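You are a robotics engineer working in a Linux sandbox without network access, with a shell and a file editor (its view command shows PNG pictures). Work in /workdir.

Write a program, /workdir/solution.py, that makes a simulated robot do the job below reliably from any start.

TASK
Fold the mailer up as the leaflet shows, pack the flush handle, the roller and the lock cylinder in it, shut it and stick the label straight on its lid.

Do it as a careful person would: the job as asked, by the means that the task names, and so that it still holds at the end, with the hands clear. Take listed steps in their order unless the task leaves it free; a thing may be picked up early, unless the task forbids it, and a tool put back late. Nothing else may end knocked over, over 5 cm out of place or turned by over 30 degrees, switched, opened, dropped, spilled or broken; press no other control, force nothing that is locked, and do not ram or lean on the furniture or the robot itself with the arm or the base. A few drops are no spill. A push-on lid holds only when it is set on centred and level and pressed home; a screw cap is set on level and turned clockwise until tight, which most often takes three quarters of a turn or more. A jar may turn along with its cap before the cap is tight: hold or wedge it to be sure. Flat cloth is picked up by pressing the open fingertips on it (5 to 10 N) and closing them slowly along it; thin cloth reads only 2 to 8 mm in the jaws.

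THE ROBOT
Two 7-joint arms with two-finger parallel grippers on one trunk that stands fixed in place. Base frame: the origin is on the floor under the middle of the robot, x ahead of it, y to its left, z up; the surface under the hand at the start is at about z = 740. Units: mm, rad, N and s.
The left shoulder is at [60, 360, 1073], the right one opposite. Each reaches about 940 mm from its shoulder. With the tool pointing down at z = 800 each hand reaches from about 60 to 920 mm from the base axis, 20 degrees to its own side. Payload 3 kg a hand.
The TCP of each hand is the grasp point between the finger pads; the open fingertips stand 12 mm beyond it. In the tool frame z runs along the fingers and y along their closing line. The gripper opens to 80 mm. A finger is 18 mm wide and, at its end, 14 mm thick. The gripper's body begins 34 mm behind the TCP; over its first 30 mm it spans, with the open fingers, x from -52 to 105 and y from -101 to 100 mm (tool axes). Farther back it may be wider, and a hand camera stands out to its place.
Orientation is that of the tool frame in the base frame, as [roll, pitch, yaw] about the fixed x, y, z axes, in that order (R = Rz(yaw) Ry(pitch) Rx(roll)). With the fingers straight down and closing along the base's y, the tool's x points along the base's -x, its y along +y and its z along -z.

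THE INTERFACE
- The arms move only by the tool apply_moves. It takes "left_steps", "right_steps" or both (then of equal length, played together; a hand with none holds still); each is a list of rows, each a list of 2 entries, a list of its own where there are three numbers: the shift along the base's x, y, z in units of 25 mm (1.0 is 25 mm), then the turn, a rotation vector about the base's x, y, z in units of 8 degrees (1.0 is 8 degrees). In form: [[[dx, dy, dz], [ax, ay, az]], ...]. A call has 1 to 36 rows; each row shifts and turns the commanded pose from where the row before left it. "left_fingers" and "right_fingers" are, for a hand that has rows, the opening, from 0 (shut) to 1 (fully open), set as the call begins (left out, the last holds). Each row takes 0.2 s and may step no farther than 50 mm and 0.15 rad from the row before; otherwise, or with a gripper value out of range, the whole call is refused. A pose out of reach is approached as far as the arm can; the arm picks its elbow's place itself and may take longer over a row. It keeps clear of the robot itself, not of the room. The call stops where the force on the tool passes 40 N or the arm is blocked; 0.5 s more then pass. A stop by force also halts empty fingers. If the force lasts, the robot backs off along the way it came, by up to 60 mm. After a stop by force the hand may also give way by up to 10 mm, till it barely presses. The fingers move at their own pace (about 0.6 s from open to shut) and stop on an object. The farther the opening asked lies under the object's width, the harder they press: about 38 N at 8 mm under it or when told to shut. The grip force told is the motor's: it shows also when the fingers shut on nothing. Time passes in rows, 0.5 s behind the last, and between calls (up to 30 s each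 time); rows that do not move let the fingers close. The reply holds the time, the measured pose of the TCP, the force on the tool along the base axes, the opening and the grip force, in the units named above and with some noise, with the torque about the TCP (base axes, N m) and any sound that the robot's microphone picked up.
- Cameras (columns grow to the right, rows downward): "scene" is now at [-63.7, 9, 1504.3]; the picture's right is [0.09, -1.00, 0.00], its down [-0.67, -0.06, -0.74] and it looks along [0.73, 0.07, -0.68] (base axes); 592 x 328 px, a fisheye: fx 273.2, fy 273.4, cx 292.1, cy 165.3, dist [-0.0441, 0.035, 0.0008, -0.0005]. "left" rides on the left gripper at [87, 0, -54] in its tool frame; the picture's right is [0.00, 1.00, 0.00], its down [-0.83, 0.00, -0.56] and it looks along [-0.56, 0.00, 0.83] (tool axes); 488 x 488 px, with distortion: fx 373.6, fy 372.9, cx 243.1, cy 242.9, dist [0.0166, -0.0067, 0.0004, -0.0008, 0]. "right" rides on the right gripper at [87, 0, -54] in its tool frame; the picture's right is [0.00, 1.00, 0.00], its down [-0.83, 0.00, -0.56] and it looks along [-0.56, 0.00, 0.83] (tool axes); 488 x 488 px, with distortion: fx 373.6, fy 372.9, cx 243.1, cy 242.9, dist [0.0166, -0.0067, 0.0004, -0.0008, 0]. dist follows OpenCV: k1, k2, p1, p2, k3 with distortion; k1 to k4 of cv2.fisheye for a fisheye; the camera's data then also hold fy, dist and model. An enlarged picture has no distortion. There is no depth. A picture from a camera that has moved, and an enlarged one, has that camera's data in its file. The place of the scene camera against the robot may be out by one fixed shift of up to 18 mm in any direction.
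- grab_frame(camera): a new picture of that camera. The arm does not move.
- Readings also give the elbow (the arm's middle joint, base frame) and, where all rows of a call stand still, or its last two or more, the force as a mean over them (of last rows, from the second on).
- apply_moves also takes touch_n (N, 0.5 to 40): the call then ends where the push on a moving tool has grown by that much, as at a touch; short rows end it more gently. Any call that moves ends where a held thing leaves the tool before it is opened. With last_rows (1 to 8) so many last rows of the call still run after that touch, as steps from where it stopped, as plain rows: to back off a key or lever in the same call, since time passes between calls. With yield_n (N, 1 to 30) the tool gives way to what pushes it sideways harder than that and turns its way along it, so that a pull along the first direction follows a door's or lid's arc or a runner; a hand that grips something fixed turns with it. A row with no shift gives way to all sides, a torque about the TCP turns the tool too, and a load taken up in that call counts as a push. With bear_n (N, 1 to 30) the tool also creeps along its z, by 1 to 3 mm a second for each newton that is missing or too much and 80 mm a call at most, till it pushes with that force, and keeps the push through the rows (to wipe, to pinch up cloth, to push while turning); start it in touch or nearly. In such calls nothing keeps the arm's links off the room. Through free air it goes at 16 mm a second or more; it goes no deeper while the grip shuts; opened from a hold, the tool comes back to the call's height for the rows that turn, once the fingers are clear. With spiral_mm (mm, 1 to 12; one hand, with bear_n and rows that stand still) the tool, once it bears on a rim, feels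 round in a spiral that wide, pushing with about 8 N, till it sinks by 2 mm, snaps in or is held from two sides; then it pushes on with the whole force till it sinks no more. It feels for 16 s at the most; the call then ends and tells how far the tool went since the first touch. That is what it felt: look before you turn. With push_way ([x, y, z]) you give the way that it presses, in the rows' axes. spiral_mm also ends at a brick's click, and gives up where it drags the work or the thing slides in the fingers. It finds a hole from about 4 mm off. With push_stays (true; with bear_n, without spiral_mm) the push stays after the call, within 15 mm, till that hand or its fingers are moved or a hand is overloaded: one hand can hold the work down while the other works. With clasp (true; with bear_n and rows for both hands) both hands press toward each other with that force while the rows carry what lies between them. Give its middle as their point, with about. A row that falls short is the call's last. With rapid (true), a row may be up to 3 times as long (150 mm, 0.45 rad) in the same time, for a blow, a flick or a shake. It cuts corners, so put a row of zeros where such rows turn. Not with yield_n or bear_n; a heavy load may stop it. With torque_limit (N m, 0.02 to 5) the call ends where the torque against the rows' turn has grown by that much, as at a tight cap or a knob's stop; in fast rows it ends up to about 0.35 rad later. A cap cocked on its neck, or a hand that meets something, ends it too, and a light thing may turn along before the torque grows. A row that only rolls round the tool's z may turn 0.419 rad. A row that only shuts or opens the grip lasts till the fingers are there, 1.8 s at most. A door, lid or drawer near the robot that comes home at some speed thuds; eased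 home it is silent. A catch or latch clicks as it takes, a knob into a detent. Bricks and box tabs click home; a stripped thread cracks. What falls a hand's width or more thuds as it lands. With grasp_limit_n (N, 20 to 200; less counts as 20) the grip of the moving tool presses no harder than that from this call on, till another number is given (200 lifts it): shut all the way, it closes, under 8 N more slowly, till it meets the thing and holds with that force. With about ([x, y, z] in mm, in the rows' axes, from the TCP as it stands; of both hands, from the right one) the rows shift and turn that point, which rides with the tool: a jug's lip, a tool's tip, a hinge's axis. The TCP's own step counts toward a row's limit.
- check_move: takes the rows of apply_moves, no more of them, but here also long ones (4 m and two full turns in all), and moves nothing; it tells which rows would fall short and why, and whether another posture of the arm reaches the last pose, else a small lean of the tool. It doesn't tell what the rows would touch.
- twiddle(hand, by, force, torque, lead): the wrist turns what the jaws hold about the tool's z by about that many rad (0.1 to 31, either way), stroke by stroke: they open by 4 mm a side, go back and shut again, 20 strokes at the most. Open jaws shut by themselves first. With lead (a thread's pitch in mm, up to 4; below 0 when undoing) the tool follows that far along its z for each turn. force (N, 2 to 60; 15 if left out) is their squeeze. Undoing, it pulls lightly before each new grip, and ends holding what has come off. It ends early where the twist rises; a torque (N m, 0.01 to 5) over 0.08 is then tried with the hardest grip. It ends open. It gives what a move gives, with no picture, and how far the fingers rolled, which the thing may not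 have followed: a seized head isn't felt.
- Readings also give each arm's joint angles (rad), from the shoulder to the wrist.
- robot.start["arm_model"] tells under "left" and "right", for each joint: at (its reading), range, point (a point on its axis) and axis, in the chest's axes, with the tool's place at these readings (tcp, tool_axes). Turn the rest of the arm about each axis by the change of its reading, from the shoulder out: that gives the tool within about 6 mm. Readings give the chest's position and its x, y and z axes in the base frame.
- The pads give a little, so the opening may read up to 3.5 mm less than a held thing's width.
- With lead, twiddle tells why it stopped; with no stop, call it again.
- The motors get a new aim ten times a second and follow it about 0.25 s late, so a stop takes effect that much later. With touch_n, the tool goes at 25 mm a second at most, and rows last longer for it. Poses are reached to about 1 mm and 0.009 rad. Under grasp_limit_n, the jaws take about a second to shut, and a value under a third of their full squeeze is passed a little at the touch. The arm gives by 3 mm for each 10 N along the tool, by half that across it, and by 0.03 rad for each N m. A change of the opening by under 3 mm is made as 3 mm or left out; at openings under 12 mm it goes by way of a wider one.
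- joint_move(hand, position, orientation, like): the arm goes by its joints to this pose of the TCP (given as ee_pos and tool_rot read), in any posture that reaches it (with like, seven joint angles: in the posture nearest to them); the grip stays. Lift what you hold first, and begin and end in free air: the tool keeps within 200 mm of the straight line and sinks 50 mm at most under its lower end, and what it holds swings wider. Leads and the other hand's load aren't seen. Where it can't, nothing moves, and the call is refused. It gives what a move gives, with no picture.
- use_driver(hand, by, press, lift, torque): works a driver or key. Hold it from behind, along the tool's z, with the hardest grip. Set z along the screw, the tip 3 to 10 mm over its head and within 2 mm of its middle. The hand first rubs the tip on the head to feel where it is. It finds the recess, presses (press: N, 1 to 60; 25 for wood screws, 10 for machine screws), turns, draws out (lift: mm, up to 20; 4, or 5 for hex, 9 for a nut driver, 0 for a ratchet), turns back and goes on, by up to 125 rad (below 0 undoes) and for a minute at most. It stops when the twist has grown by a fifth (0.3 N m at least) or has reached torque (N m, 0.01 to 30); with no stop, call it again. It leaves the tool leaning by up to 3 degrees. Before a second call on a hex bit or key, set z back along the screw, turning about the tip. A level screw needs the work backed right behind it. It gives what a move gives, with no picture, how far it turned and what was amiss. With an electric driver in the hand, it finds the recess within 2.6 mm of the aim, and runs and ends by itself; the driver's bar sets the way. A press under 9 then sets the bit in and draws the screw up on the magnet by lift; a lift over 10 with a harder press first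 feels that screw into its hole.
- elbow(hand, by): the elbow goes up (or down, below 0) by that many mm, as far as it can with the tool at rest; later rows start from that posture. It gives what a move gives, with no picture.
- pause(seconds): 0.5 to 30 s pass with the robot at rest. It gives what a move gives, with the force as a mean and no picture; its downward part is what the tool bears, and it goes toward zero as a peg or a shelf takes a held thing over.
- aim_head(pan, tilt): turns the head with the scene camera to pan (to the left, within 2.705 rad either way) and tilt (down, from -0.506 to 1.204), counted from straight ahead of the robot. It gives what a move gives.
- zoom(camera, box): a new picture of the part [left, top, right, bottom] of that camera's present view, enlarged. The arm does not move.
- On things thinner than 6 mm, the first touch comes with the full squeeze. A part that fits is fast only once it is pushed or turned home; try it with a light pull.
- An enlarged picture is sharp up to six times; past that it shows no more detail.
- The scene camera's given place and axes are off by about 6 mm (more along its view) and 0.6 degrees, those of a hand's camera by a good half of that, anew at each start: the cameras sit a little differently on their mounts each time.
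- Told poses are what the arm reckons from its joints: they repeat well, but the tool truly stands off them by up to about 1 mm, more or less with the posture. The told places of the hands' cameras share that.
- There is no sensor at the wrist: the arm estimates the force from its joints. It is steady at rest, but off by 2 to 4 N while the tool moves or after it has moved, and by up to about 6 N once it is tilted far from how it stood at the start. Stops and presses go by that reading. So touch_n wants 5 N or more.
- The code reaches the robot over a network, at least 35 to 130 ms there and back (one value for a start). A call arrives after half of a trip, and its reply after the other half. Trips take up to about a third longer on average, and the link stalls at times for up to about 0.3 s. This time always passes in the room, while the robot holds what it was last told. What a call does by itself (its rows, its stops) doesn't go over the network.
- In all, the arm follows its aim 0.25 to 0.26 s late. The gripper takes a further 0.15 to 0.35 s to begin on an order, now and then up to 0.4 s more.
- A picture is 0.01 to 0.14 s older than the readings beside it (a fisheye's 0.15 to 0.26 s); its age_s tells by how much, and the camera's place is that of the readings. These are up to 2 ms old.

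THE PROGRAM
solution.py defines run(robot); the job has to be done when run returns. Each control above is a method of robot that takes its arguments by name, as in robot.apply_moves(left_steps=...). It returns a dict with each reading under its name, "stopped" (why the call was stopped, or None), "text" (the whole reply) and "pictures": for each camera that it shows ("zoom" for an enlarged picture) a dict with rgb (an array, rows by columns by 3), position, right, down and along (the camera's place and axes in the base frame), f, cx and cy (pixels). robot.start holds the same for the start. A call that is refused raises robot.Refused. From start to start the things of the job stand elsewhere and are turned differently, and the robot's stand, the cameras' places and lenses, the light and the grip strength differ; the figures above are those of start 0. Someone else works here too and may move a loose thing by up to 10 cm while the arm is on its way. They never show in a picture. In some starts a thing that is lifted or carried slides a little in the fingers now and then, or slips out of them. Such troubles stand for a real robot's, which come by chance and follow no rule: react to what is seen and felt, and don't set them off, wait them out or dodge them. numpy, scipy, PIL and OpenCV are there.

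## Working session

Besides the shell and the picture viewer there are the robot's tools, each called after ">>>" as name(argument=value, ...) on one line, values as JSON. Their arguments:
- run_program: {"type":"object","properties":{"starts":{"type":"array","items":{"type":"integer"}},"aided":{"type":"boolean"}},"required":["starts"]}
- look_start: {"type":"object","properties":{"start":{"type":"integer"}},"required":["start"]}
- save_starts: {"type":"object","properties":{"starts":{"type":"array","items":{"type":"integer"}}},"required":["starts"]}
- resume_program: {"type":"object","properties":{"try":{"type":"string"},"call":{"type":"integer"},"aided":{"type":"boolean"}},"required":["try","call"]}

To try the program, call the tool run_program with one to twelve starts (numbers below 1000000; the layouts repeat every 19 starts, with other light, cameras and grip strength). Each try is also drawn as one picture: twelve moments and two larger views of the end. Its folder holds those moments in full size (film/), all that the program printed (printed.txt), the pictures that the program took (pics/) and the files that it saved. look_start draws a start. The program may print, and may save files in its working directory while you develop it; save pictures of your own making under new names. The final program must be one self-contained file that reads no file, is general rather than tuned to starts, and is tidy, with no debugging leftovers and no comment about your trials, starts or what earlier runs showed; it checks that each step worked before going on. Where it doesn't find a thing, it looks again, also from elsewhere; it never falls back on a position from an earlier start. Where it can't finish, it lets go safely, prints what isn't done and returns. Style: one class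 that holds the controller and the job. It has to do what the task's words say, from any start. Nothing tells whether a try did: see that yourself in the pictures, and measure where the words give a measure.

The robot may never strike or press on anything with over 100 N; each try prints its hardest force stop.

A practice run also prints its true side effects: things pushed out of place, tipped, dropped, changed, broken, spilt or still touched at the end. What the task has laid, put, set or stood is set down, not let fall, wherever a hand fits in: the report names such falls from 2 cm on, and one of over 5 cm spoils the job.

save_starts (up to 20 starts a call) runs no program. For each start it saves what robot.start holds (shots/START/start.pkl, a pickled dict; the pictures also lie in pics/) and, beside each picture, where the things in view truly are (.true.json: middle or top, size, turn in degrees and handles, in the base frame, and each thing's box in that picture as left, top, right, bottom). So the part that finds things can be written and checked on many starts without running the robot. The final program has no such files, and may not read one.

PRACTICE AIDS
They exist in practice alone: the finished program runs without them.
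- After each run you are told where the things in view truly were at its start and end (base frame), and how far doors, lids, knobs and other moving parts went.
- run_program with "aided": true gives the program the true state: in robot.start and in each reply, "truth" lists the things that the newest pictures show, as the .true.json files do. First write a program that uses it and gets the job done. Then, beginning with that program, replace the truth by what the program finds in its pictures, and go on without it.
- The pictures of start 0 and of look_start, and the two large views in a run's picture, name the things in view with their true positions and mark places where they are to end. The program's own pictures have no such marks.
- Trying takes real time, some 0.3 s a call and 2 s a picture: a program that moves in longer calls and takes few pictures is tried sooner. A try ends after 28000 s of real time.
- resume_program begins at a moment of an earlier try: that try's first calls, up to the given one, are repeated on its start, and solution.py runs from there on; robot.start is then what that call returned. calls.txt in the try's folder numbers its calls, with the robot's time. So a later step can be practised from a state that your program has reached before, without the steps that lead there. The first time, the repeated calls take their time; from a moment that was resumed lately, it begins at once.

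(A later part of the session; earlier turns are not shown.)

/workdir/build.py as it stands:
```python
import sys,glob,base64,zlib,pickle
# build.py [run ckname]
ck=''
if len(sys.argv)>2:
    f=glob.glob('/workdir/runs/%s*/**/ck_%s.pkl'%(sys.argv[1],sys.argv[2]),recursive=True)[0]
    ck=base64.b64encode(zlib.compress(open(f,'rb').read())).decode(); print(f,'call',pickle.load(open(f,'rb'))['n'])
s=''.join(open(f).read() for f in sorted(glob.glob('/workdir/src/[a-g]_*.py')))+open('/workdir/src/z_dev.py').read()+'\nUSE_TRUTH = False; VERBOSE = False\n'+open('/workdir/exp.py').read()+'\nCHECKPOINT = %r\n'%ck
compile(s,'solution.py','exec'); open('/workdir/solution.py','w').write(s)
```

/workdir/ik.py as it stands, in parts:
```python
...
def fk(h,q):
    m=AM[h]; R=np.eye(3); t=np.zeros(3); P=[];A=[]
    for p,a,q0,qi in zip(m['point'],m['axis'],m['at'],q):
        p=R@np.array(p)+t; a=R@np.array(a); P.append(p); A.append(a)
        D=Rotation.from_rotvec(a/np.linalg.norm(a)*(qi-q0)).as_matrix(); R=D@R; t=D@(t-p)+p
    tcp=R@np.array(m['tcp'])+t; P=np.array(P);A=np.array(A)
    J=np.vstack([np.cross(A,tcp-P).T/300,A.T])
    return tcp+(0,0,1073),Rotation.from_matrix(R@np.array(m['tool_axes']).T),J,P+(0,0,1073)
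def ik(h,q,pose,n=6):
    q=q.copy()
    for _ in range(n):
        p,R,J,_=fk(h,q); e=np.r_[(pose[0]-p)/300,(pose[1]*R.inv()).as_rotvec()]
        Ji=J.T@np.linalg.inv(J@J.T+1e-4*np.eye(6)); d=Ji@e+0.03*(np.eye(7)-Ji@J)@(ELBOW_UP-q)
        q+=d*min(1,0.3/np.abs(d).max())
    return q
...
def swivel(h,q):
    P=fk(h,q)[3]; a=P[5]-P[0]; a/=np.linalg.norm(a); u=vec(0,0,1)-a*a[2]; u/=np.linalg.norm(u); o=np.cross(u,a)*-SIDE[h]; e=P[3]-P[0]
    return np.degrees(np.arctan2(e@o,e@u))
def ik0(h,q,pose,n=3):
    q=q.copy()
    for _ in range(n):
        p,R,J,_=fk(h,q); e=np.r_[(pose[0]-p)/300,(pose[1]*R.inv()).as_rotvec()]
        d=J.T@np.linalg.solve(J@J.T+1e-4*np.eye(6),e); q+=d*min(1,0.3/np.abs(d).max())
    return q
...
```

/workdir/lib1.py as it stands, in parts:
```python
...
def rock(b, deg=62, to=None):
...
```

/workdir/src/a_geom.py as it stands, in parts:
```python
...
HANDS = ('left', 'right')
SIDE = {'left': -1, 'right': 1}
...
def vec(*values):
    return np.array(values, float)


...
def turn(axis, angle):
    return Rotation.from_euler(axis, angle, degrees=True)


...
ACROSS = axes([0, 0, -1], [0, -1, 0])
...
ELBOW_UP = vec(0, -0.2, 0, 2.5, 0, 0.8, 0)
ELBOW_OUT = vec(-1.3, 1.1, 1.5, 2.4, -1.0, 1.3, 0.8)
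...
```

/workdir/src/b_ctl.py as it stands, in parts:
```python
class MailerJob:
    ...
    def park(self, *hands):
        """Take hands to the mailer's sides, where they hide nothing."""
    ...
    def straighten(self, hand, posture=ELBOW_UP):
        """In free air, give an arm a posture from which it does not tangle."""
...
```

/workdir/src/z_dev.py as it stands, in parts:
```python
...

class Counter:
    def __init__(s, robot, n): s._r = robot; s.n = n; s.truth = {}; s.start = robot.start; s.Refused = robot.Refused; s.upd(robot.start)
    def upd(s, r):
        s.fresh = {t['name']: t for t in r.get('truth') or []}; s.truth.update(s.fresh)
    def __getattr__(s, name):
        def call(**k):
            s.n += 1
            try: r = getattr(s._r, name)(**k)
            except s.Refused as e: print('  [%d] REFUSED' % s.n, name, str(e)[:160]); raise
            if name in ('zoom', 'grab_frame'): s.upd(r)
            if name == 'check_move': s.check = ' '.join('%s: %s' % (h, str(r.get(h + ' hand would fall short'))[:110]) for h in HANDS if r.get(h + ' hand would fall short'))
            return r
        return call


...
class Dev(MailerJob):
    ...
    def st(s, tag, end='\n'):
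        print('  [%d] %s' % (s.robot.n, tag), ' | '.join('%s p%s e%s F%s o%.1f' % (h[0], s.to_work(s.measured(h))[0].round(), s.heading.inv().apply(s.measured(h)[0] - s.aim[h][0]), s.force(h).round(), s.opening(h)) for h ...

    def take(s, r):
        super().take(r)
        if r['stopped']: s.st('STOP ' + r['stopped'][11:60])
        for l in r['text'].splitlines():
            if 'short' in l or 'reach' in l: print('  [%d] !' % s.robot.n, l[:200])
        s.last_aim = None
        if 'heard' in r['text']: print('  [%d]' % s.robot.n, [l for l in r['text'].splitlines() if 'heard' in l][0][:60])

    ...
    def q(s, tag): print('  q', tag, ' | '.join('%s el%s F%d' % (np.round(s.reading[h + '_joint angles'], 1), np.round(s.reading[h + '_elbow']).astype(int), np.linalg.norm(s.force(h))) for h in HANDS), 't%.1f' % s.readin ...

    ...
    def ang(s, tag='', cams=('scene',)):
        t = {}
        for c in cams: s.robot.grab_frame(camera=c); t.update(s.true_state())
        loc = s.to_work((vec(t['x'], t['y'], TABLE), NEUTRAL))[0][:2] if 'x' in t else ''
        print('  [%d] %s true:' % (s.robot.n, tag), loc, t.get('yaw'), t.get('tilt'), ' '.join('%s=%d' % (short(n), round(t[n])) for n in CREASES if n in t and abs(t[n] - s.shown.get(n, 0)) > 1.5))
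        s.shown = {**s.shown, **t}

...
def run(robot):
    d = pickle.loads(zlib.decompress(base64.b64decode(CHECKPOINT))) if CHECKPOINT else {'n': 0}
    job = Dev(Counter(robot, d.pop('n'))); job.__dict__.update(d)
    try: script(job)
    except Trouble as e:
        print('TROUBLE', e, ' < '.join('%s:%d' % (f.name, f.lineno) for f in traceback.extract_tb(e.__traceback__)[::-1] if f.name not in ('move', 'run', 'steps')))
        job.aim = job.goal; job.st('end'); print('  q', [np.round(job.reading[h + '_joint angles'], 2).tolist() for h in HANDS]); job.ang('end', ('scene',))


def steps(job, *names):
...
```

View /workdir/v/b.png

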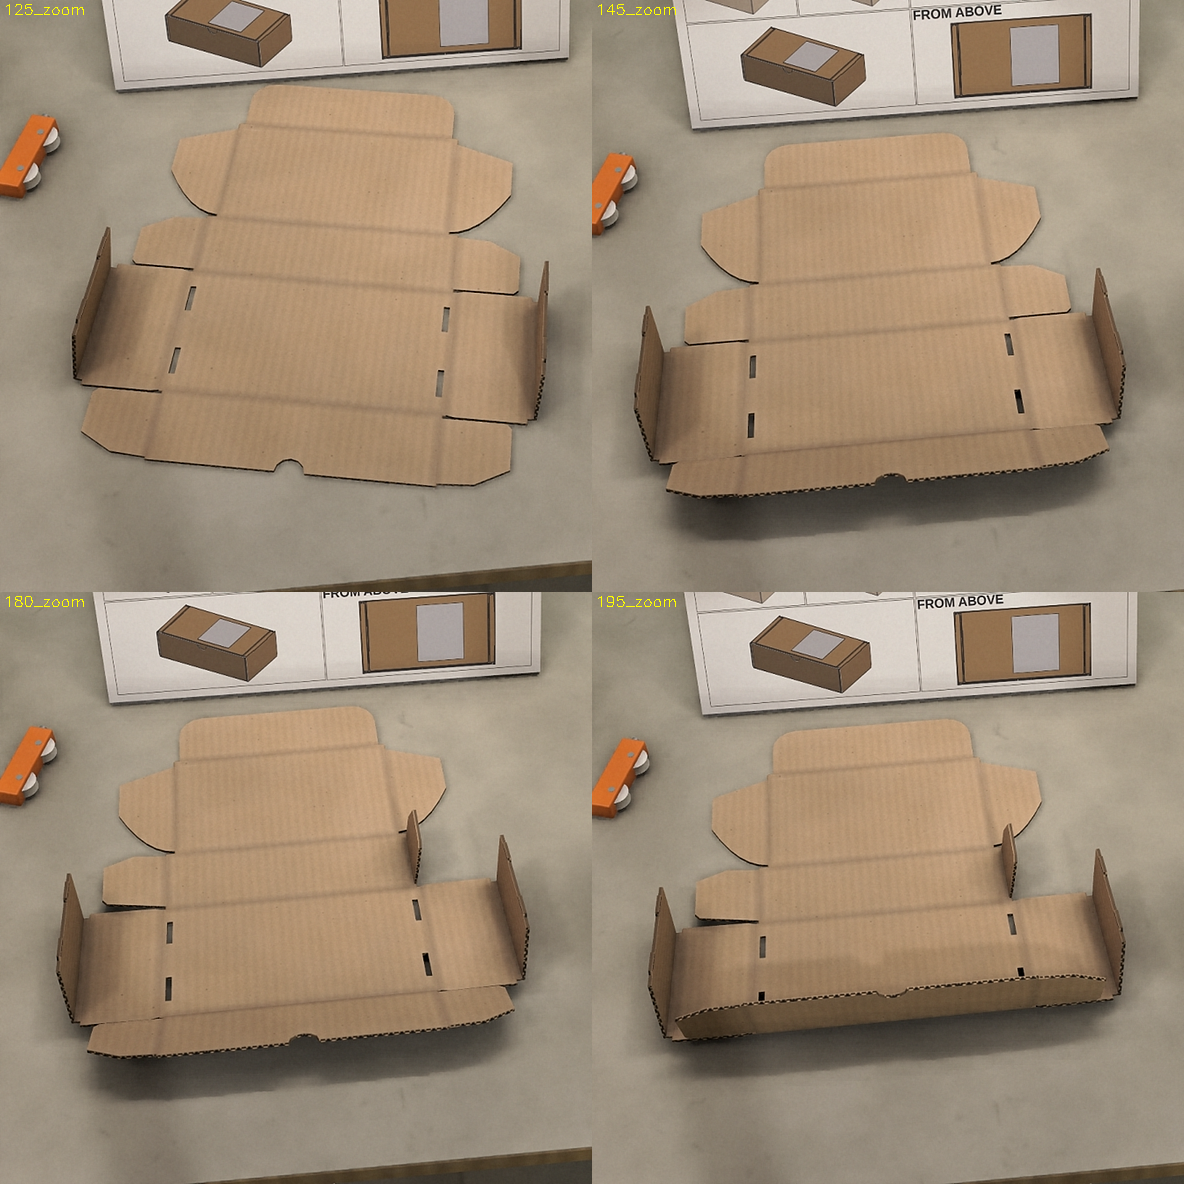

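```bash
cd /workdir
grep joint_move runs/087_start2/calls.txt | head -3; grep -A1 joint_move runs/087_start2/calls.txt | head -12
python3 - <<'EOF'
s=open('/workdir/src/z_dev.py').read()
s=s.replace("""            if name in ('zoom', 'grab_frame'): s.upd(r)""","""            if name in ('zoom', 'grab_frame'): s.upd(r)
            elif name != 'check_move': pickle.dump((s.n, name, k, {a: b for a, b in r.items() if a not in ('pictures', 'truth', 'arm_model')}), LOG); LOG.flush()""")
s=s.replace("class Counter:","LOG = open('calls.pkl', 'wb'); OUT = open('log.txt', 'w'); say = print\ndef print(*a, **k): say(*a, **k, file=OUT, flush=True)\n\n\nclass Counter:")
s=s.replace("""        job.aim = job.goal; job.st('end')""","""        say('TROUBLE', str(e)[:90], [f.name for f in traceback.extract_tb(e.__traceback__)][-4:])
        job.aim = job.goal; job.st('end')""")
open('/workdir/src/z_dev.py','w').write(s)
EOF
cat > exp.py <<'EOF'
USE_TRUTH = True
def script(j):
    mv = j.move
    def move(paths=None, *a, **k):
        if paths and isinstance(paths.get('left'), list) and len(paths['left']) in (17, 18):
            for i in range(0, 18, 3):
                mv({h: p[i:i + 3] for h, p in paths.items()}, step=15, wait=k['wait'] if i == 15 else 0); j.st('r', ''); j.ang('')
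                t = j.robot.fresh.get('mailer'); print('      z', t and t['centre'][2], 'T', j.reading['left_torque'], j.reading['right_torque'])
            return True
        ok = mv(paths, *a, **k); j.st('m', ''); j.ang(''); return ok
    j.move = move
    steps(j, 'rock_forward')
    j.move = mv
    rng = np.random.default_rng(1)
    for post in (ELBOW_UP, (ELBOW_UP + ELBOW_OUT) / 2, ELBOW_OUT):
        j.park(*HANDS)
        for h in HANDS: j.straighten(h, post)
        for i in range(6):
            j.move({h: (vec(SIDE[h] * rng.uniform(190, 300), rng.uniform(-40, 130), rng.uniform(190, 260)), turn('x', rng.uniform(-30, 20)) * turn('y', SIDE[h] * rng.uniform(0, 25)) * turn('z', rng.uniform(-70, 70)) * ACROSS) for h in HANDS}, strict=False)
            j.q('air')
        for by in (-60, 40):
            j.take(j.robot.elbow(hand='right', by=by)); j.q('elbow'); j.st('e')
EOF
python3 build.py 087_start12 rock_forward
```

```text
104 191.0 s joint_move
105 196.2 s joint_move
117 233.5 s joint_move
104 191.0 s joint_move
105 196.2 s joint_move
106 199.4 s apply_moves
--
117 233.5 s joint_move
118 238.0 s joint_move
119 238.1 s zoom
--
175 418.2 s joint_move
176 418.3 s zoom
--
189 457.8 s joint_move
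/workdir/runs/087_start12/ck_rock_forward.pkl call 101
```

>>> resume_program(try="087_start12", call=101, aided=true)

```text
start 12: the program ran to its end; ended at 324 s after 81 calls; force stops 0; side effects: none; picture: runs/088_start12/film.png
truly, at the start (base frame, mm): mailer middle [455.0, 38.0, 741.0], turned 170.0 degrees; flush handle middle [520.0, 229.0, 748.0], turned 95.0 degrees; mailer inside top [454.0, 34.0, 743.0], turned 170.0 degrees; roller middle [632.0, 228.0, 748.0], turned -18.0 degrees; lock cylinder middle [430.0, 285.0, 747.0], turned -82.0 degrees; label middle [429.0, -385.0, 815.0], turned -90.0 degrees; mailer left lid wing middle [542.0, -151.0, 741.0], turned to 0.0 degrees (shut 90.0, open 0.0); mailer left back ear middle [568.0, -68.0, 741.0], turned to 0.0 degrees (shut 90.0, open 0.0); leaflet middle [805.0, -50.0, 873.0], turned -90.0 degrees; mailer left wall top middle [623.0, 9.0, 741.0], turned to 0.0 degrees (shut 90.0, open 0.0); mailer left inner wall middle [655.0, 3.0, 741.0], turned to 0.0 degrees (shut 90.0, open 0.0); mailer lid middle [426.0, -130.0, 741.0], turned to -0.0 degrees (shut 90.0, open 0.0); mailer left outer wall middle [591.0, 14.0, 741.0], turned to -0.0 degrees (shut 90.0, open 0.0); mailer tuck flap middle [412.0, -210.0, 741.0], turned to -0.0 degrees (shut 90.0, open 0.0); mailer back wall middle [440.0, -47.0, 741.0], turned to -0.0 degrees (shut 90.0, open 0.0); mailer front wall middle [470.0, 123.0, 741.0], turned to 0.0 degrees (shut 90.0, open 0.0)
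truly, at the end (base frame, mm): mailer middle [403.0, -1.0, 749.0], turned -90.0 degrees; flush handle middle [709.0, 301.0, 748.0], turned -179.0 degrees; mailer inside top [407.0, -1.0, 750.0], turned -90.0 degrees; roller middle [632.0, 228.0, 748.0], turned -18.0 degrees; lock cylinder middle [447.0, 343.0, 747.0], turned -1.0 degrees; label middle [429.0, -385.0, 815.0], turned -90.0 degrees; mailer right inner wall middle [408.0, -175.0, 778.0], turned to 92.0 degrees (shut 90.0, open 0.0); mailer left inner wall middle [406.0, 173.0, 778.0], turned to 91.9 degrees (shut 90.0, open 0.0); mailer right back ear middle [488.0, -130.0, 742.0], turned to 0.1 degrees (shut 90.0, open 0.0); mailer right lid wing middle [575.0, -118.0, 742.0], turned to 0.2 degrees (shut 90.0, open 0.0); mailer right wall top middle [404.0, -172.0, 749.0], turned to -1.8 degrees (shut 90.0, open 0.0); mailer right outer wall middle [404.0, -139.0, 749.0], turned to 0.2 degrees (shut 90.0, open 0.0); mailer left wall top middle [402.0, 170.0, 749.0], turned to -1.9 degrees (shut 90.0, open 0.0); label feeder middle [467.0, -385.0, 777.0], turned -90.0 degrees; mailer left back ear middle [486.0, 129.0, 742.0], turned to 0.0 degrees (shut 90.0, open 0.0); mailer left outer wall middle [402.0, 137.0, 749.0], turned to 0.2 degrees (shut 90.0, open 0.0)
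truly, parts that move: mailer left lid wing turns from 90 (shut) to 0 (open) degrees: 0 at the start, 0 to 0.1 on the way, 0.1 at the end; mailer left back ear turns from 90 (shut) to 0 (open) degrees: 0 at the start, 0 to 0.1 on the way, 0 at the end; mailer left wall top turns from 90 (shut) to 0 (open) degrees: 0 at the start, -14.9 to 21 on the way, -1.9 at the end; mailer left inner wall turns from 90 (shut) to 0 (open) degrees: 0 at the start, 0 to 154.2 on the way, 91.9 at the end; mailer lid turns from 90 (shut) to 0 (open) degrees: -0 at the start, -0 to -0 on the way, 0 at the end; mailer left outer wall turns from 90 (shut) to 0 (open) degrees: -0 at the start, -10.5 to 1.3 on the way, 0.2 at the end; mailer tuck flap turns from 90 (shut) to 0 (open) degrees: -0 at the start, -0 to -0 on the way, 0 at the end; mailer back wall turns from 90 (shut) to 0 (open) degrees: -0 at the start, -0 to -0 on the way, -0 at the end
```

```bash
cd /workdir; cut -c1-250 runs/088_start12/log.txt
```

```text
rock_forward @101 t=192
  [104] m l p[-175.   60.   69.] e[ 0.4 -0.5 -0.8] F[ 3. -2.  0.] o36.0 | r p[175.  60.  69.] e[-0.7 -0.9 -0.6] F[-1. -1. -1.] o35.7  [105]  true: [-1.2  0.5] -102.0 0 Rtop=6
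  [106] m l p[-176.   25.   42.] e[-0.5  0.4 -0.2] F[ 3. -1. -0.] o36.0 | r p[176.  25.  42.] e[ 0.3 -0.4  0.4] F[ 0.  1. -1.] o35.7  [107]  true: [-1.2  0.5] -102.0 0 
  [108] m l p[-174.   26.   42.] e[1.3 0.5 0.2] F[ 7. -1.  0.] o2.7 | r p[175.  25.  43.] e[-0.8 -0.3  0.8] F[-4.  1. -3.] o2.8  [109]  true: [-0.2  0.7] -102.0 0 Ltop=7 Linner=82
  [110] m l p[-174.   26.   45.] e[ 1.7  0.5 -0.6] F[ 7. -2.  0.] o2.7 | r p[175.  25.  46.] e[-0.9 -0.4 -0.2] F[-4.  3. -2.] o2.8  [111]  true: [ 1.  -0.1] -102.0 0 
  [112] m l p[-180.   -6.   46.] e[1.5 0.7 0.4] F[ 6. -1.  0.] o2.7 | r p[161.  64.  46.] e[-0.7 -0.   0.2] F[-3.  0. -1.] o2.8  [113]  true: [-5.1  4.8] -90.0 0 
  [114] r l p[-174.   16.   56.] e[ 1.8 -0.4  0.6] F[ 6. -2.  0.] o2.7 | r p[175.  17.  55.] e[-0.2  0.4  0. ] F[-6.  1. -2.] o2.8  [115]  true: [ 1. -2.] -90.0 10 Louter=-4 Linner=86 Router=-4 Rinner=87
      z 755.0 T [-0.06, 0.08, -0.08] [0.29, 0.07, 0.08]
  [116] r l p[-174.   10.   73.] e[1.8 0.4 1. ] F[ 5. -1.  1.] o2.7 | r p[174.  10.  73.] e[-1.5  0.7  1.1] F[-5.  2.  2.] o2.8  [117]  true: [ 1. -1.] -90.0 24 Louter=-9 Linner=91 Router=-10 Rinner=92
      z 775.0 T [-0.06, 0.1, -0.12] [0.2, 0.32, 0.04]
  [118] r l p[-173.   16.   85.] e[ 2.4 -0.3  0.9] F[ 7. -2.  2.] o2.7 | r p[174.  16.  86.] e[-1.3  0.1  1.3] F[-6.  0.  0.] o2.8  [119]  true: [ 1. 10.] -90.0 31 
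      z 787.0 T [-0.2, 0.2, -0.06] [0.1, 0.44, 0.19]
  [120] r l p[-173.   20.   92.] e[ 2.1 -0.4  0.9] F[ 4. -2.  2.] o2.7 | r p[174.  20.  92.] e[-1.3  0.1  1. ] F[-6.  2.  3.] o2.8  [121]  true: [ 1. 17.] -90.0 35 
      z 794.0 T [-0.2, 0.05, -0.05] [0.03, 0.53, 0.07]
  [122] r l p[-173.   23.   93.] e[ 2.1 -0.4  1.3] F[ 3. -2.  1.] o2.7 | r p[174.  24.  92.] e[-1.2  0.3  0.9] F[-6.  0.  2.] o2.8  [123]  true: [ 1. 21.] -90.0 35 
      z 794.0 T [-0.37, -0.11, -0.22] [0.02, 0.4, 0.27]
  [125] r l p[-174.    1.   90.] e[1.9 0.6 3.8] F[2. 1. 7.] o2.8 | r p[174.   2.  89.] e[-1.3  1.6  3.3] F[-3.  4.  8.] o2.8  [126]  true: [ 1. 11.] -90.0 50 Louter=-7 Ltop=5 Router=-7 Rtop=4
      z 790.0 T [-0.27, -0.21, -0.1] [0.11, 0.31, 0.18]
  [127] r l p[-174.   24.   92.] e[1.5 0.7 0.4] F[ 3. -2. -1.] o2.8 | r p[175.  25.  92.] e[-0.6  1.3  0.6] F[-4.  1. -0.] o2.8  [128]  true: [ 1. 28.] -90.0 34 Louter=0 Linner=84 Router=0 Rinner=84
      z 784.0 T [-0.29, -0.36, 0.0] [-0.01, 0.17, 0.08]
  [129] r l p[-174.   20.   92.] e[1.7 0.1 0.6] F[ 3. -1. -1.] o2.8 | r p[175.  21.  91.] e[-0.5  0.9  0.3] F[-4. -0. -1.] o2.8  [130]  true: [ 1. 12.] -90.0 19 
      z 784.0 T [-0.16, -0.15, 0.04] [0.11, 0.12, 0.14]
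  [131] r l p[-174.   16.   85.] e[1.5 0.2 0.3] F[ 6. -1.  0.] o2.8 | r p[175.  16.  85.] e[-0.8  0.2  0.6] F[-4.  0. -2.] o2.8  [132]  true: [-0. -4.] -90.0 5 
      z 781.0 T [-0.1, -0.1, 0.09] [0.32, 0.16, 0.2]
  [133] r l p[-174.    9.   72.] e[1.4 0.1 0.1] F[ 5. -2.  0.] o2.8 | r p[175.   9.  73.] e[-0.7  0.1  0.6] F[-3.  1. -2.] o2.8  [134]  true: [  1. -22.] -90.0 11 
      z 776.0 T [0.03, -0.14, 0.12] [0.45, 0.08, 0.01]
  [135] r l p[-174.   17.   56.] e[1.4 0.4 0.5] F[ 7. -4.  1.] o2.8 | r p[175.  17.  56.] e[-0.3  0.7  0.7] F[-4. -0.  0.] o2.8  [136]  true: [  1. -19.] -90.0 25 Louter=-5 Linner=87 Router=-5 Rinner=88
      z 774.0 T [-0.01, -0.27, 0.08] [0.23, -0.17, -0.13]
  [137] r l p[-174.   25.   50.] e[ 1.9 -0.2  8.5] F[ 5. -9. 26.] o2.8 | r p[174.  24.  50.] e[-1.9 -0.6  8.1] F[-3. -5. 25.] o2.8  [138]  true: [ -0. -12.] -90.0 35 Louter=-8 Ltop=-15 Linner=112 Router=-8 Rtop=-14 Rinner=111
      z 780.0 T [0.08, -0.19, -0.07] [0.29, -0.11, -0.05]
  [139] lag l p[-173.   26.   52.] e[ 2.2  1.3 10.2] F[ 3. -4. -0.] o29.8 | r p[174.  26.  52.] e[-1.5  1.5  9.8] F[-2.  1. -0.] o29.8
  [139] m l p[-173.   26.   52.] e[ 2.2  1.3 10.2] F[ 3. -4. -0.] o29.8 | r p[174.  26.  52.] e[-1.5  1.5  9.8] F[-2.  1. -0.] o29.8  [140]  true: [  1. -17.] -90.0 8 Louter=0 Ltop=-2 Linner=92 Router=0 Rtop=-2 Rinner=92
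  [141] m l p[-176.   26.  112.] e[-0.7  0.8  0.1] F[ 3. -2.  0.] o29.8 | r p[176.  25. 112.] e[1.  0.5 0.3] F[-1.  0. -1.] o29.8  [142]  true: [  1. -17.] -90.0 8 
  [143] m   [144]  true: [  1. -17.] -90.0 8 
  [147] look moved[-17.  -1.   0.] err[0.3 0.7 0.2] tilt8 Ltop=-2(+9) Rtop=-2(+9) Rinner=92(-8)
end @147 t=250
  q air [ 0.2 -0.1  0.1  2.7  0.3  0.2 -0.2] el[ 117  342 1394] F2 | [ 0.  -0.1  0.   2.4  0.4  1.3 -0.2] el[ 119 -357 1394] F1 t255.2
  q air [ 0.1 -0.   0.1  2.4  0.1  0.8 -0.1] el[ 126  340 1392] F1 | [ 0.2 -0.3  0.1  2.6  0.3  1.1 -1.1] el[  54 -353 1399] F2 t257.6
  q air [ 0.  -0.1  0.1  2.4  0.1  1.1  1.2] el[ 124  351 1393] F3 | [ 0.2 -0.6  0.1  3.   0.5  0.6 -1.1] el[ -49 -376 1380] F1 t260.3
  q air [0.1 0.  0.1 2.3 0.4 1.2 1. ] el[ 142  340 1388] F4 | [ 0.  -0.4  0.2  2.7  0.4  0.9 -0.7] el[  -1 -349 1394] F1 t261.7
  q air [ 0.1 -0.2  0.2  2.6  0.1  0.5  1. ] el[  82  339 1398] F1 | [ 0.2 -0.7  0.3  3.   0.8  0.6 -0.2] el[ -74 -360 1371] F0 t263.6
  q air [ 0.5 -0.6 -0.2  3.   0.4  0.6 -0.5] el[ -39  438 1374] F3 | [-0.2 -0.4  0.6  2.8  0.4  0.4  0.1] el[  20 -305 1392] F1 t266.1
  q elbow [ 0.5 -0.6 -0.2  3.   0.4  0.6 -0.5] el[ -39  437 1375] F3 | [-0.7 -0.7  1.2  2.7  1.   0.7 -0.3] el[ -24 -178 1331] F0 t267.7
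  [157] e l p[-220.  -39.  234.] e[ 0.6 -0.7 -0.9] F[-1. -3. -1.] o29.8 | r p[213.  68. 247.] e[-0.2 -0.6  0.3] F[-0.  0. -0.] o29.8
  q elbow [ 0.5 -0.6 -0.2  3.   0.4  0.6 -0.5] el[ -39  437 1375] F2 | [-0.6 -0.5  1.   2.7  0.8  0.5 -0.2] el[  -6 -231 1366] F0 t268.8
  [158] e l p[-219.  -39.  234.] e[ 1.  -0.6 -0.9] F[-0. -3. -1.] o29.8 | r p[213.  68. 246.] e[-0.2 -0.5  0.1] F[ 0. -0. -1.] o29.8
  q air [-0.2 -0.1  0.2  2.4  0.3  1.3  1. ] el[ 119  352 1394] F4 | [-0.1  0.   0.2  2.3  0.4  1.2  0.6] el[ 152 -357 1386] F2 t278.3
  q air [-0.  -0.4  0.1  2.6  0.3  1.2 -0.4] el[  23  347 1397] F2 | [-0.  -0.1  0.2  2.5  0.2  1.3  0.3] el[  97 -344 1397] F3 t281.3
  q air [ 0.1 -0.2  0.3  2.7  0.6  0.5 -0.3] el[  74  338 1399] F2 | [-0.1 -0.2  0.2  2.5  0.3  1.1  0.7] el[  91 -348 1398] F0 t282.8
  q air [-0.2 -0.1  0.3  2.5  0.2  1.2  0.6] el[  95  344 1397] F3 | [-0.  -0.4  0.2  2.8  0.5  0.9 -0.1] el[  12 -347 1396] F1 t285.2
  q air [-0.1 -0.1  0.2  2.4  0.3  1.  -0.3] el[ 124  346 1393] F2 | [ 0.1 -0.2  0.3  2.6  0.3  1.  -0.1] el[  62 -337 1399] F0 t287.5
  q air [-0.2 -0.3  0.3  2.6  0.5  0.7  0.7] el[  58  334 1399] F1 | [-0.1 -0.2  0.3  2.6  0.2  0.8  0.9] el[  83 -336 1398] F3 t290.3
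  q elbow [-0.2 -0.3  0.3  2.6  0.5  0.7  0.7] el[  58  334 1399] F1 | [-1.1 -0.7  1.3  2.6  0.9  1.1  0.5] el[  55 -166 1335] F1 t292.4
  [169] e l p[-297.   92.  245.] e[ 0.1 -0.1 -0.6] F[-1. -1. -1.] o29.8 | r p[267.  47. 196.] e[0.8 1.6 0.9] F[ 1.  1. -1.] o29.8
  q elbow [-0.2 -0.3  0.3  2.6  0.5  0.7  0.7] el[  58  334 1399] F1 | [-1.  -0.4  1.2  2.6  0.7  0.9  0.6] el[  64 -231 1373] F1 t293.5
  [170] e l p[-296.   92.  245.] e[ 0.8  0.1 -0.5] F[-1. -1. -1.] o29.8 | r p[267.  47. 196.] e[1.  1.6 0.8] F[0. 0. 1.] o29.8
  q air [-1.5  1.4  1.7  2.5 -1.4  1.2  0.2] el[ 166  662 1135] F3 | [-1.7  1.4  1.8  2.8 -1.5  1.3  0.5] el[  88 -677 1145] F1 t310.0
  q air [-1.9  0.5  2.1  2.8 -0.8  0.5  2.1] el[  91  502 1366] F2 | [-1.3  1.4  1.7  2.3 -1.   1.6 -0.1] el[ 209 -644 1134] F1 t313.9
  q air [-1.3  0.9  1.6  2.2 -0.6  1.1  0.5] el[ 214  574 1265] F3 | [-1.6  1.3  1.6  2.6 -1.1  1.   1.4] el[ 146 -661 1165] F2 t317.1
  q air [-1.8  0.8  1.9  2.8 -1.3  0.8  0.6] el[  83  587 1307] F2 | [-1.9  1.4  1.9  2.7 -1.   1.3  0.5] el[  44 -679 1140] F1 t319.1
  q air [-1.4  0.8  1.6  2.4 -0.8  1.   0.8] el[ 188  563 1294] F2 | [-1.5  1.3  1.8  2.6 -0.9  1.2  0.8] el[ 153 -656 1175] F1 t320.6
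  q air [-1.5  1.1  1.7  2.4 -0.7  1.2  0.1] el[ 152  632 1229] F2 | [-1.3  1.2  1.7  2.4 -1.2  1.1  0.8] el[ 211 -617 1207] F3 t322.3
  q elbow [-1.5  1.1  1.7  2.4 -0.7  1.2  0.1] el[ 152  632 1229] F2 | [-1.3  1.3  1.7  2.4 -1.4  1.2  0.8] el[ 221 -631 1157] F1 t323.4
  [181] e l p[-285.   84.  231.] e[-0.1 -0.7 -0.8] F[ 0. -2. -0.] o29.8 | r p[198. 124. 228.] e[-0.7  0.7  0.1] F[ 1.  1. -1.] o29.8
  q elbow [-1.5  1.1  1.7  2.4 -0.7  1.2  0.1] el[ 152  632 1229] F2 | [-1.3  1.2  1.7  2.4 -1.3  1.1  0.8] el[ 215 -624 1187] F2 t324.4
  [182] e l p[-285.   84.  231.] e[-0.4 -0.7 -0.8] F[ 0. -2. -0.] o29.8 | r p[197. 124. 228.] e[-0.8  0.7 -0. ] F[ 0.  2. -1.] o29.8
```

```bash
cd /workdir
cat > t2.py <<'EOF'
exec(open('/workdir/ik.py').read())
import sys
def load(f):
    out=[]; F=open(f,'rb')
    while True:
        try: out.append(pickle.load(F))
        except EOFError: return out
C=load('/workdir/runs/088_start12/calls.pkl')
AM=pickle.load(open('/workdir/shots/12/start.pkl','rb'))['arm_model']
print(C[8][3]['left_finger_force'],C[8][3]['right_finger_force'])
for (n0,_,_,a),(n,name,k,b) in zip(C,C[1:]):
    if n<147: continue
    for h in HANDS:
        q=np.array(a[h+'_joint angles']); q1=np.array(b[h+'_joint angles'])
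        if name!='apply_moves':
            if k['hand']==h: print(n,name,h[0],'sw %.0f -> %.0f'%(swivel(h,q),swivel(h,q1)),q1.round(1), '%.1fs'%(b['time']-a['time']))
            continue
        p,R=fk(h,q)[:2]; s0=swivel(h,q)
        for d,r in k[h+'_steps']:
            for _ in range(3):
                p=p+25*np.array(d)/3; R=Rotation.from_rotvec(8*np.array(r)/3,degrees=True)*R; q=ik0(h,q,(p,R),2)
        nv=np.linalg.svd(fk(h,q)[2])[2][-1]
        print(n,h[0],len(k[h+'_steps']),'sw %.0f -> true %.0f pred %.0f'%(s0,swivel(h,q1),swivel(h,q)),q1.round(1),'dq',(q1-q).round(2), '%.1fs'%(b['time']-a['time']))
EOF
python3 t2.py
```

```text
23.3 23.2
148 l 6 sw 0 -> true 0 pred 0 [-0.1 -0.2 -0.   2.6 -0.   0.8 -0.1] dq [-0.  0.  0. -0. -0. -0.  0.] 2.0s
148 r 6 sw -0 -> true -0 pred -0 [-0.1 -0.2  0.   2.6  0.   0.8 -0.1] dq [ 0. -0.  0.  0. -0. -0.  0.] 2.0s
149 joint_move l sw 0 -> 0 [-0.1 -0.2 -0.   2.6 -0.   0.8 -0.1] 0.8s
150 joint_move r sw -0 -> -0 [-0.1 -0.2  0.   2.6  0.   0.8 -0.1] 0.7s
151 l 5 sw 0 -> true -0 pred -0 [ 0.2 -0.1  0.1  2.7  0.3  0.2 -0.2] dq [-0.   -0.    0.   -0.   -0.01  0.    0.01] 1.7s
151 r 5 sw -0 -> true -0 pred -0 [ 0.  -0.1  0.   2.4  0.4  1.3 -0.2] dq [ 0. -0. -0.  0.  0. -0. -0.] 1.7s
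152 l 9 sw -0 -> true -0 pred -0 [ 0.1 -0.   0.1  2.4  0.1  0.8 -0.1] dq [ 0.   -0.01 -0.    0.01  0.   -0.01 -0.01] 2.4s
152 r 9 sw -0 -> true -2 pred -2 [ 0.2 -0.3  0.1  2.6  0.3  1.1 -1.1] dq [ 0.   -0.   -0.    0.   -0.01 -0.   -0.  ] 2.4s
153 l 11 sw -0 -> true -0 pred -0 [ 0.  -0.1  0.1  2.4  0.1  1.1  1.2] dq [ 0.    0.   -0.    0.    0.01 -0.   -0.  ] 2.7s
153 r 11 sw -2 -> true -3 pred -3 [ 0.2 -0.6  0.1  3.   0.5  0.6 -1.1] dq [ 0.   -0.   -0.01  0.    0.01 -0.    0.  ] 2.7s
154 l 4 sw -0 -> true 0 pred 0 [0.1 0.  0.1 2.3 0.4 1.2 1. ] dq [ 0.    0.    0.   -0.   -0.    0.    0.01] 1.4s
154 r 4 sw -3 -> true -4 pred -5 [ 0.  -0.4  0.2  2.7  0.4  0.9 -0.7] dq [ 0.01  0.   -0.    0.    0.   -0.   -0.  ] 1.4s
155 l 6 sw 0 -> true -2 pred -2 [ 0.1 -0.2  0.2  2.6  0.1  0.5  1. ] dq [-0.   -0.   -0.   -0.    0.   -0.   -0.01] 1.9s
155 r 6 sw -4 -> true -10 pred -11 [ 0.2 -0.7  0.3  3.   0.8  0.6 -0.2] dq [ 0.   -0.   -0.01  0.   -0.01  0.01  0.  ] 1.9s
156 l 10 sw -2 -> true 8 pred 8 [ 0.5 -0.6 -0.2  3.   0.4  0.6 -0.5] dq [ 0.    0.   -0.   -0.    0.01  0.   -0.02] 2.5s
156 r 10 sw -10 -> true -12 pred -13 [-0.2 -0.4  0.6  2.8  0.4  0.4  0.1] dq [ 0.01  0.01 -0.01  0.   -0.01 -0.01  0.  ] 2.5s
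157 elbow r sw -12 -> -39 [-0.7 -0.7  1.2  2.7  1.   0.7 -0.3] 1.6s
158 elbow r sw -39 -> -27 [-0.6 -0.5  1.   2.7  0.8  0.5 -0.2] 1.1s
159 l 10 sw 8 -> true 2 pred 2 [ 0.1 -0.2 -0.2  2.6 -0.1  0.8 -0.1] dq [-0.01  0.01  0.01 -0.   -0.    0.    0.  ] 2.6s
159 r 10 sw -27 -> true -15 pred -16 [-0.9 -0.3  0.9  2.6  0.4  0.8 -0.4] dq [ 0.02  0.01 -0.03  0.   -0.01 -0.    0.01] 2.6s
160 joint_move r sw -15 -> -0 [-0.1 -0.2  0.   2.6  0.   0.8 -0.1] 2.2s
161 joint_move l sw 2 -> -1 [-0.2 -0.2  0.1  2.6  0.   0.8 -0.1] 1.2s
162 joint_move r sw -0 -> -1 [-0.2 -0.2  0.1  2.6  0.   0.8 -0.1] 0.9s
163 l 10 sw -1 -> true -1 pred -1 [-0.2 -0.1  0.2  2.4  0.3  1.3  1. ] dq [ 0.01 -0.   -0.01  0.   -0.   -0.    0.  ] 2.6s
163 r 10 sw -1 -> true 0 pred 0 [-0.1  0.   0.2  2.3  0.4  1.2  0.6] dq [ 0.    0.   -0.01 -0.   -0.    0.    0.  ] 2.6s
164 l 12 sw -1 -> true -3 pred -3 [-0.  -0.4  0.1  2.6  0.3  1.2 -0.4] dq [ 0.01  0.   -0.01 -0.   -0.01  0.    0.  ] 3.0s
164 r 12 sw 0 -> true -2 pred -2 [-0.  -0.1  0.2  2.5  0.2  1.3  0.3] dq [ 0.01 -0.   -0.01 -0.   -0.    0.    0.  ] 3.0s
165 l 5 sw -3 -> true -3 pred -3 [ 0.1 -0.2  0.3  2.7  0.6  0.5 -0.3] dq [ 0.    0.   -0.01 -0.   -0.    0.01  0.  ] 1.5s
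165 r 5 sw -2 -> true -2 pred -2 [-0.1 -0.2  0.2  2.5  0.3  1.1  0.7] dq [ 0. -0. -0. -0.  0.  0. -0.] 1.5s
166 l 9 sw -3 -> true -2 pred -2 [-0.2 -0.1  0.3  2.5  0.2  1.2  0.6] dq [ 0.   -0.01  0.    0.   -0.   -0.01  0.01] 2.4s
166 r 9 sw -2 -> true -4 pred -3 [-0.  -0.4  0.2  2.8  0.5  0.9 -0.1] dq [-0.02 -0.    0.03  0.01  0.02 -0.01 -0.01] 2.4s
167 l 8 sw -2 -> true -1 pred -1 [-0.1 -0.1  0.2  2.4  0.3  1.  -0.3] dq [ 0.01  0.   -0.01 -0.   -0.01 -0.   -0.  ] 2.3s
167 r 8 sw -4 -> true -4 pred -4 [ 0.1 -0.2  0.3  2.6  0.3  1.  -0.1] dq [ 0.    0.   -0.   -0.01 -0.01  0.01  0.  ] 2.3s
168 l 11 sw -1 -> true -5 pred -4 [-0.2 -0.3  0.3  2.6  0.5  0.7  0.7] dq [-0.03 -0.    0.03  0.    0.01  0.   -0.01] 2.8s
168 r 11 sw -4 -> true -3 pred -3 [-0.1 -0.2  0.3  2.6  0.2  0.8  0.9] dq [ 0.    0.   -0.01 -0.   -0.    0.    0.  ] 2.8s
169 elbow r sw -3 -> -37 [-1.1 -0.7  1.3  2.6  0.9  1.1  0.5] 2.1s
170 elbow r sw -37 -> -23 [-1.  -0.4  1.2  2.6  0.7  0.9  0.6] 1.1s
171 l 14 sw -5 -> true -2 pred -3 [-0.3 -0.2  0.2  2.6  0.1  0.8 -0.1] dq [ 0.01  0.   -0.01 -0.    0.    0.   -0.  ] 3.4s
171 r 14 sw -23 -> true -16 pred -16 [-1.  -0.3  0.9  2.6  0.4  0.8 -0.4] dq [ 0.01  0.   -0.01 -0.   -0.   -0.   -0.  ] 3.4s
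172 joint_move r sw -16 -> 0 [-0.1 -0.2 -0.   2.6 -0.   0.8 -0.1] 2.2s
173 joint_move l sw -2 -> 77 [-1.7  1.3  1.8  2.5 -1.2  1.5  0.8] 4.1s
174 joint_move r sw 0 -> 78 [-1.8  1.3  1.8  2.5 -1.2  1.5  0.8] 4.8s
175 l 7 sw 77 -> true 81 pred 85 [-1.5  1.4  1.7  2.5 -1.4  1.2  0.2] dq [-0.01 -0.06 -0.01  0.    0.04 -0.06 -0.01] 2.0s
175 r 7 sw 78 -> true 79 pred 80 [-1.7  1.4  1.8  2.8 -1.5  1.3  0.5] dq [ 0.   -0.01 -0.   -0.   -0.   -0.01  0.01] 2.0s
176 l 16 sw 81 -> true 27 pred 70 [-1.9  0.5  2.1  2.8 -0.8  0.5  2.1] dq [-0.33 -0.7   0.31  0.07  0.59 -0.63 -0.32] 3.9s
176 r 16 sw 79 -> true 84 pred 84 [-1.3  1.4  1.7  2.3 -1.   1.6 -0.1] dq [ 0.    0.    0.   -0.    0.01 -0.   -0.  ] 3.9s
177 l 13 sw 27 -> true 55 pred 58 [-1.3  0.9  1.6  2.2 -0.6  1.1  0.5] dq [-0.   -0.05 -0.01  0.    0.05 -0.03 -0.04] 3.2s
177 r 13 sw 84 -> true 74 pred 73 [-1.6  1.3  1.6  2.6 -1.1  1.   1.4] dq [-0.    0.01 -0.    0.   -0.01  0.    0.01] 3.2s
178 l 7 sw 55 -> true 45 pred 45 [-1.8  0.8  1.9  2.8 -1.3  0.8  0.6] dq [ 0.    0.   -0.    0.   -0.01  0.    0.01] 2.0s
178 r 7 sw 74 -> true 82 pred 85 [-1.9  1.4  1.9  2.7 -1.   1.3  0.5] dq [-0.02 -0.06  0.01  0.    0.04 -0.05 -0.04] 2.0s
179 l 5 sw 45 -> true 46 pred 47 [-1.4  0.8  1.6  2.4 -0.8  1.   0.8] dq [-0.01 -0.01  0.    0.    0.01 -0.   -0.  ] 1.5s
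179 r 5 sw 82 -> true 75 pred 75 [-1.5  1.3  1.8  2.6 -0.9  1.2  0.8] dq [-0.   -0.01  0.   -0.    0.01 -0.    0.01] 1.5s
180 l 5 sw 46 -> true 64 pred 64 [-1.5  1.1  1.7  2.4 -0.7  1.2  0.1] dq [-0.   -0.    0.    0.    0.   -0.   -0.01] 1.7s
180 r 5 sw 75 -> true 68 pred 68 [-1.3  1.2  1.7  2.4 -1.2  1.1  0.8] dq [ 0.    0.    0.   -0.    0.    0.01 -0.01] 1.7s
181 elbow r sw 68 -> 78 [-1.3  1.3  1.7  2.4 -1.4  1.2  0.8] 1.1s
182 elbow r sw 78 -> 72 [-1.3  1.2  1.7  2.4 -1.3  1.1  0.8] 1.0s
```

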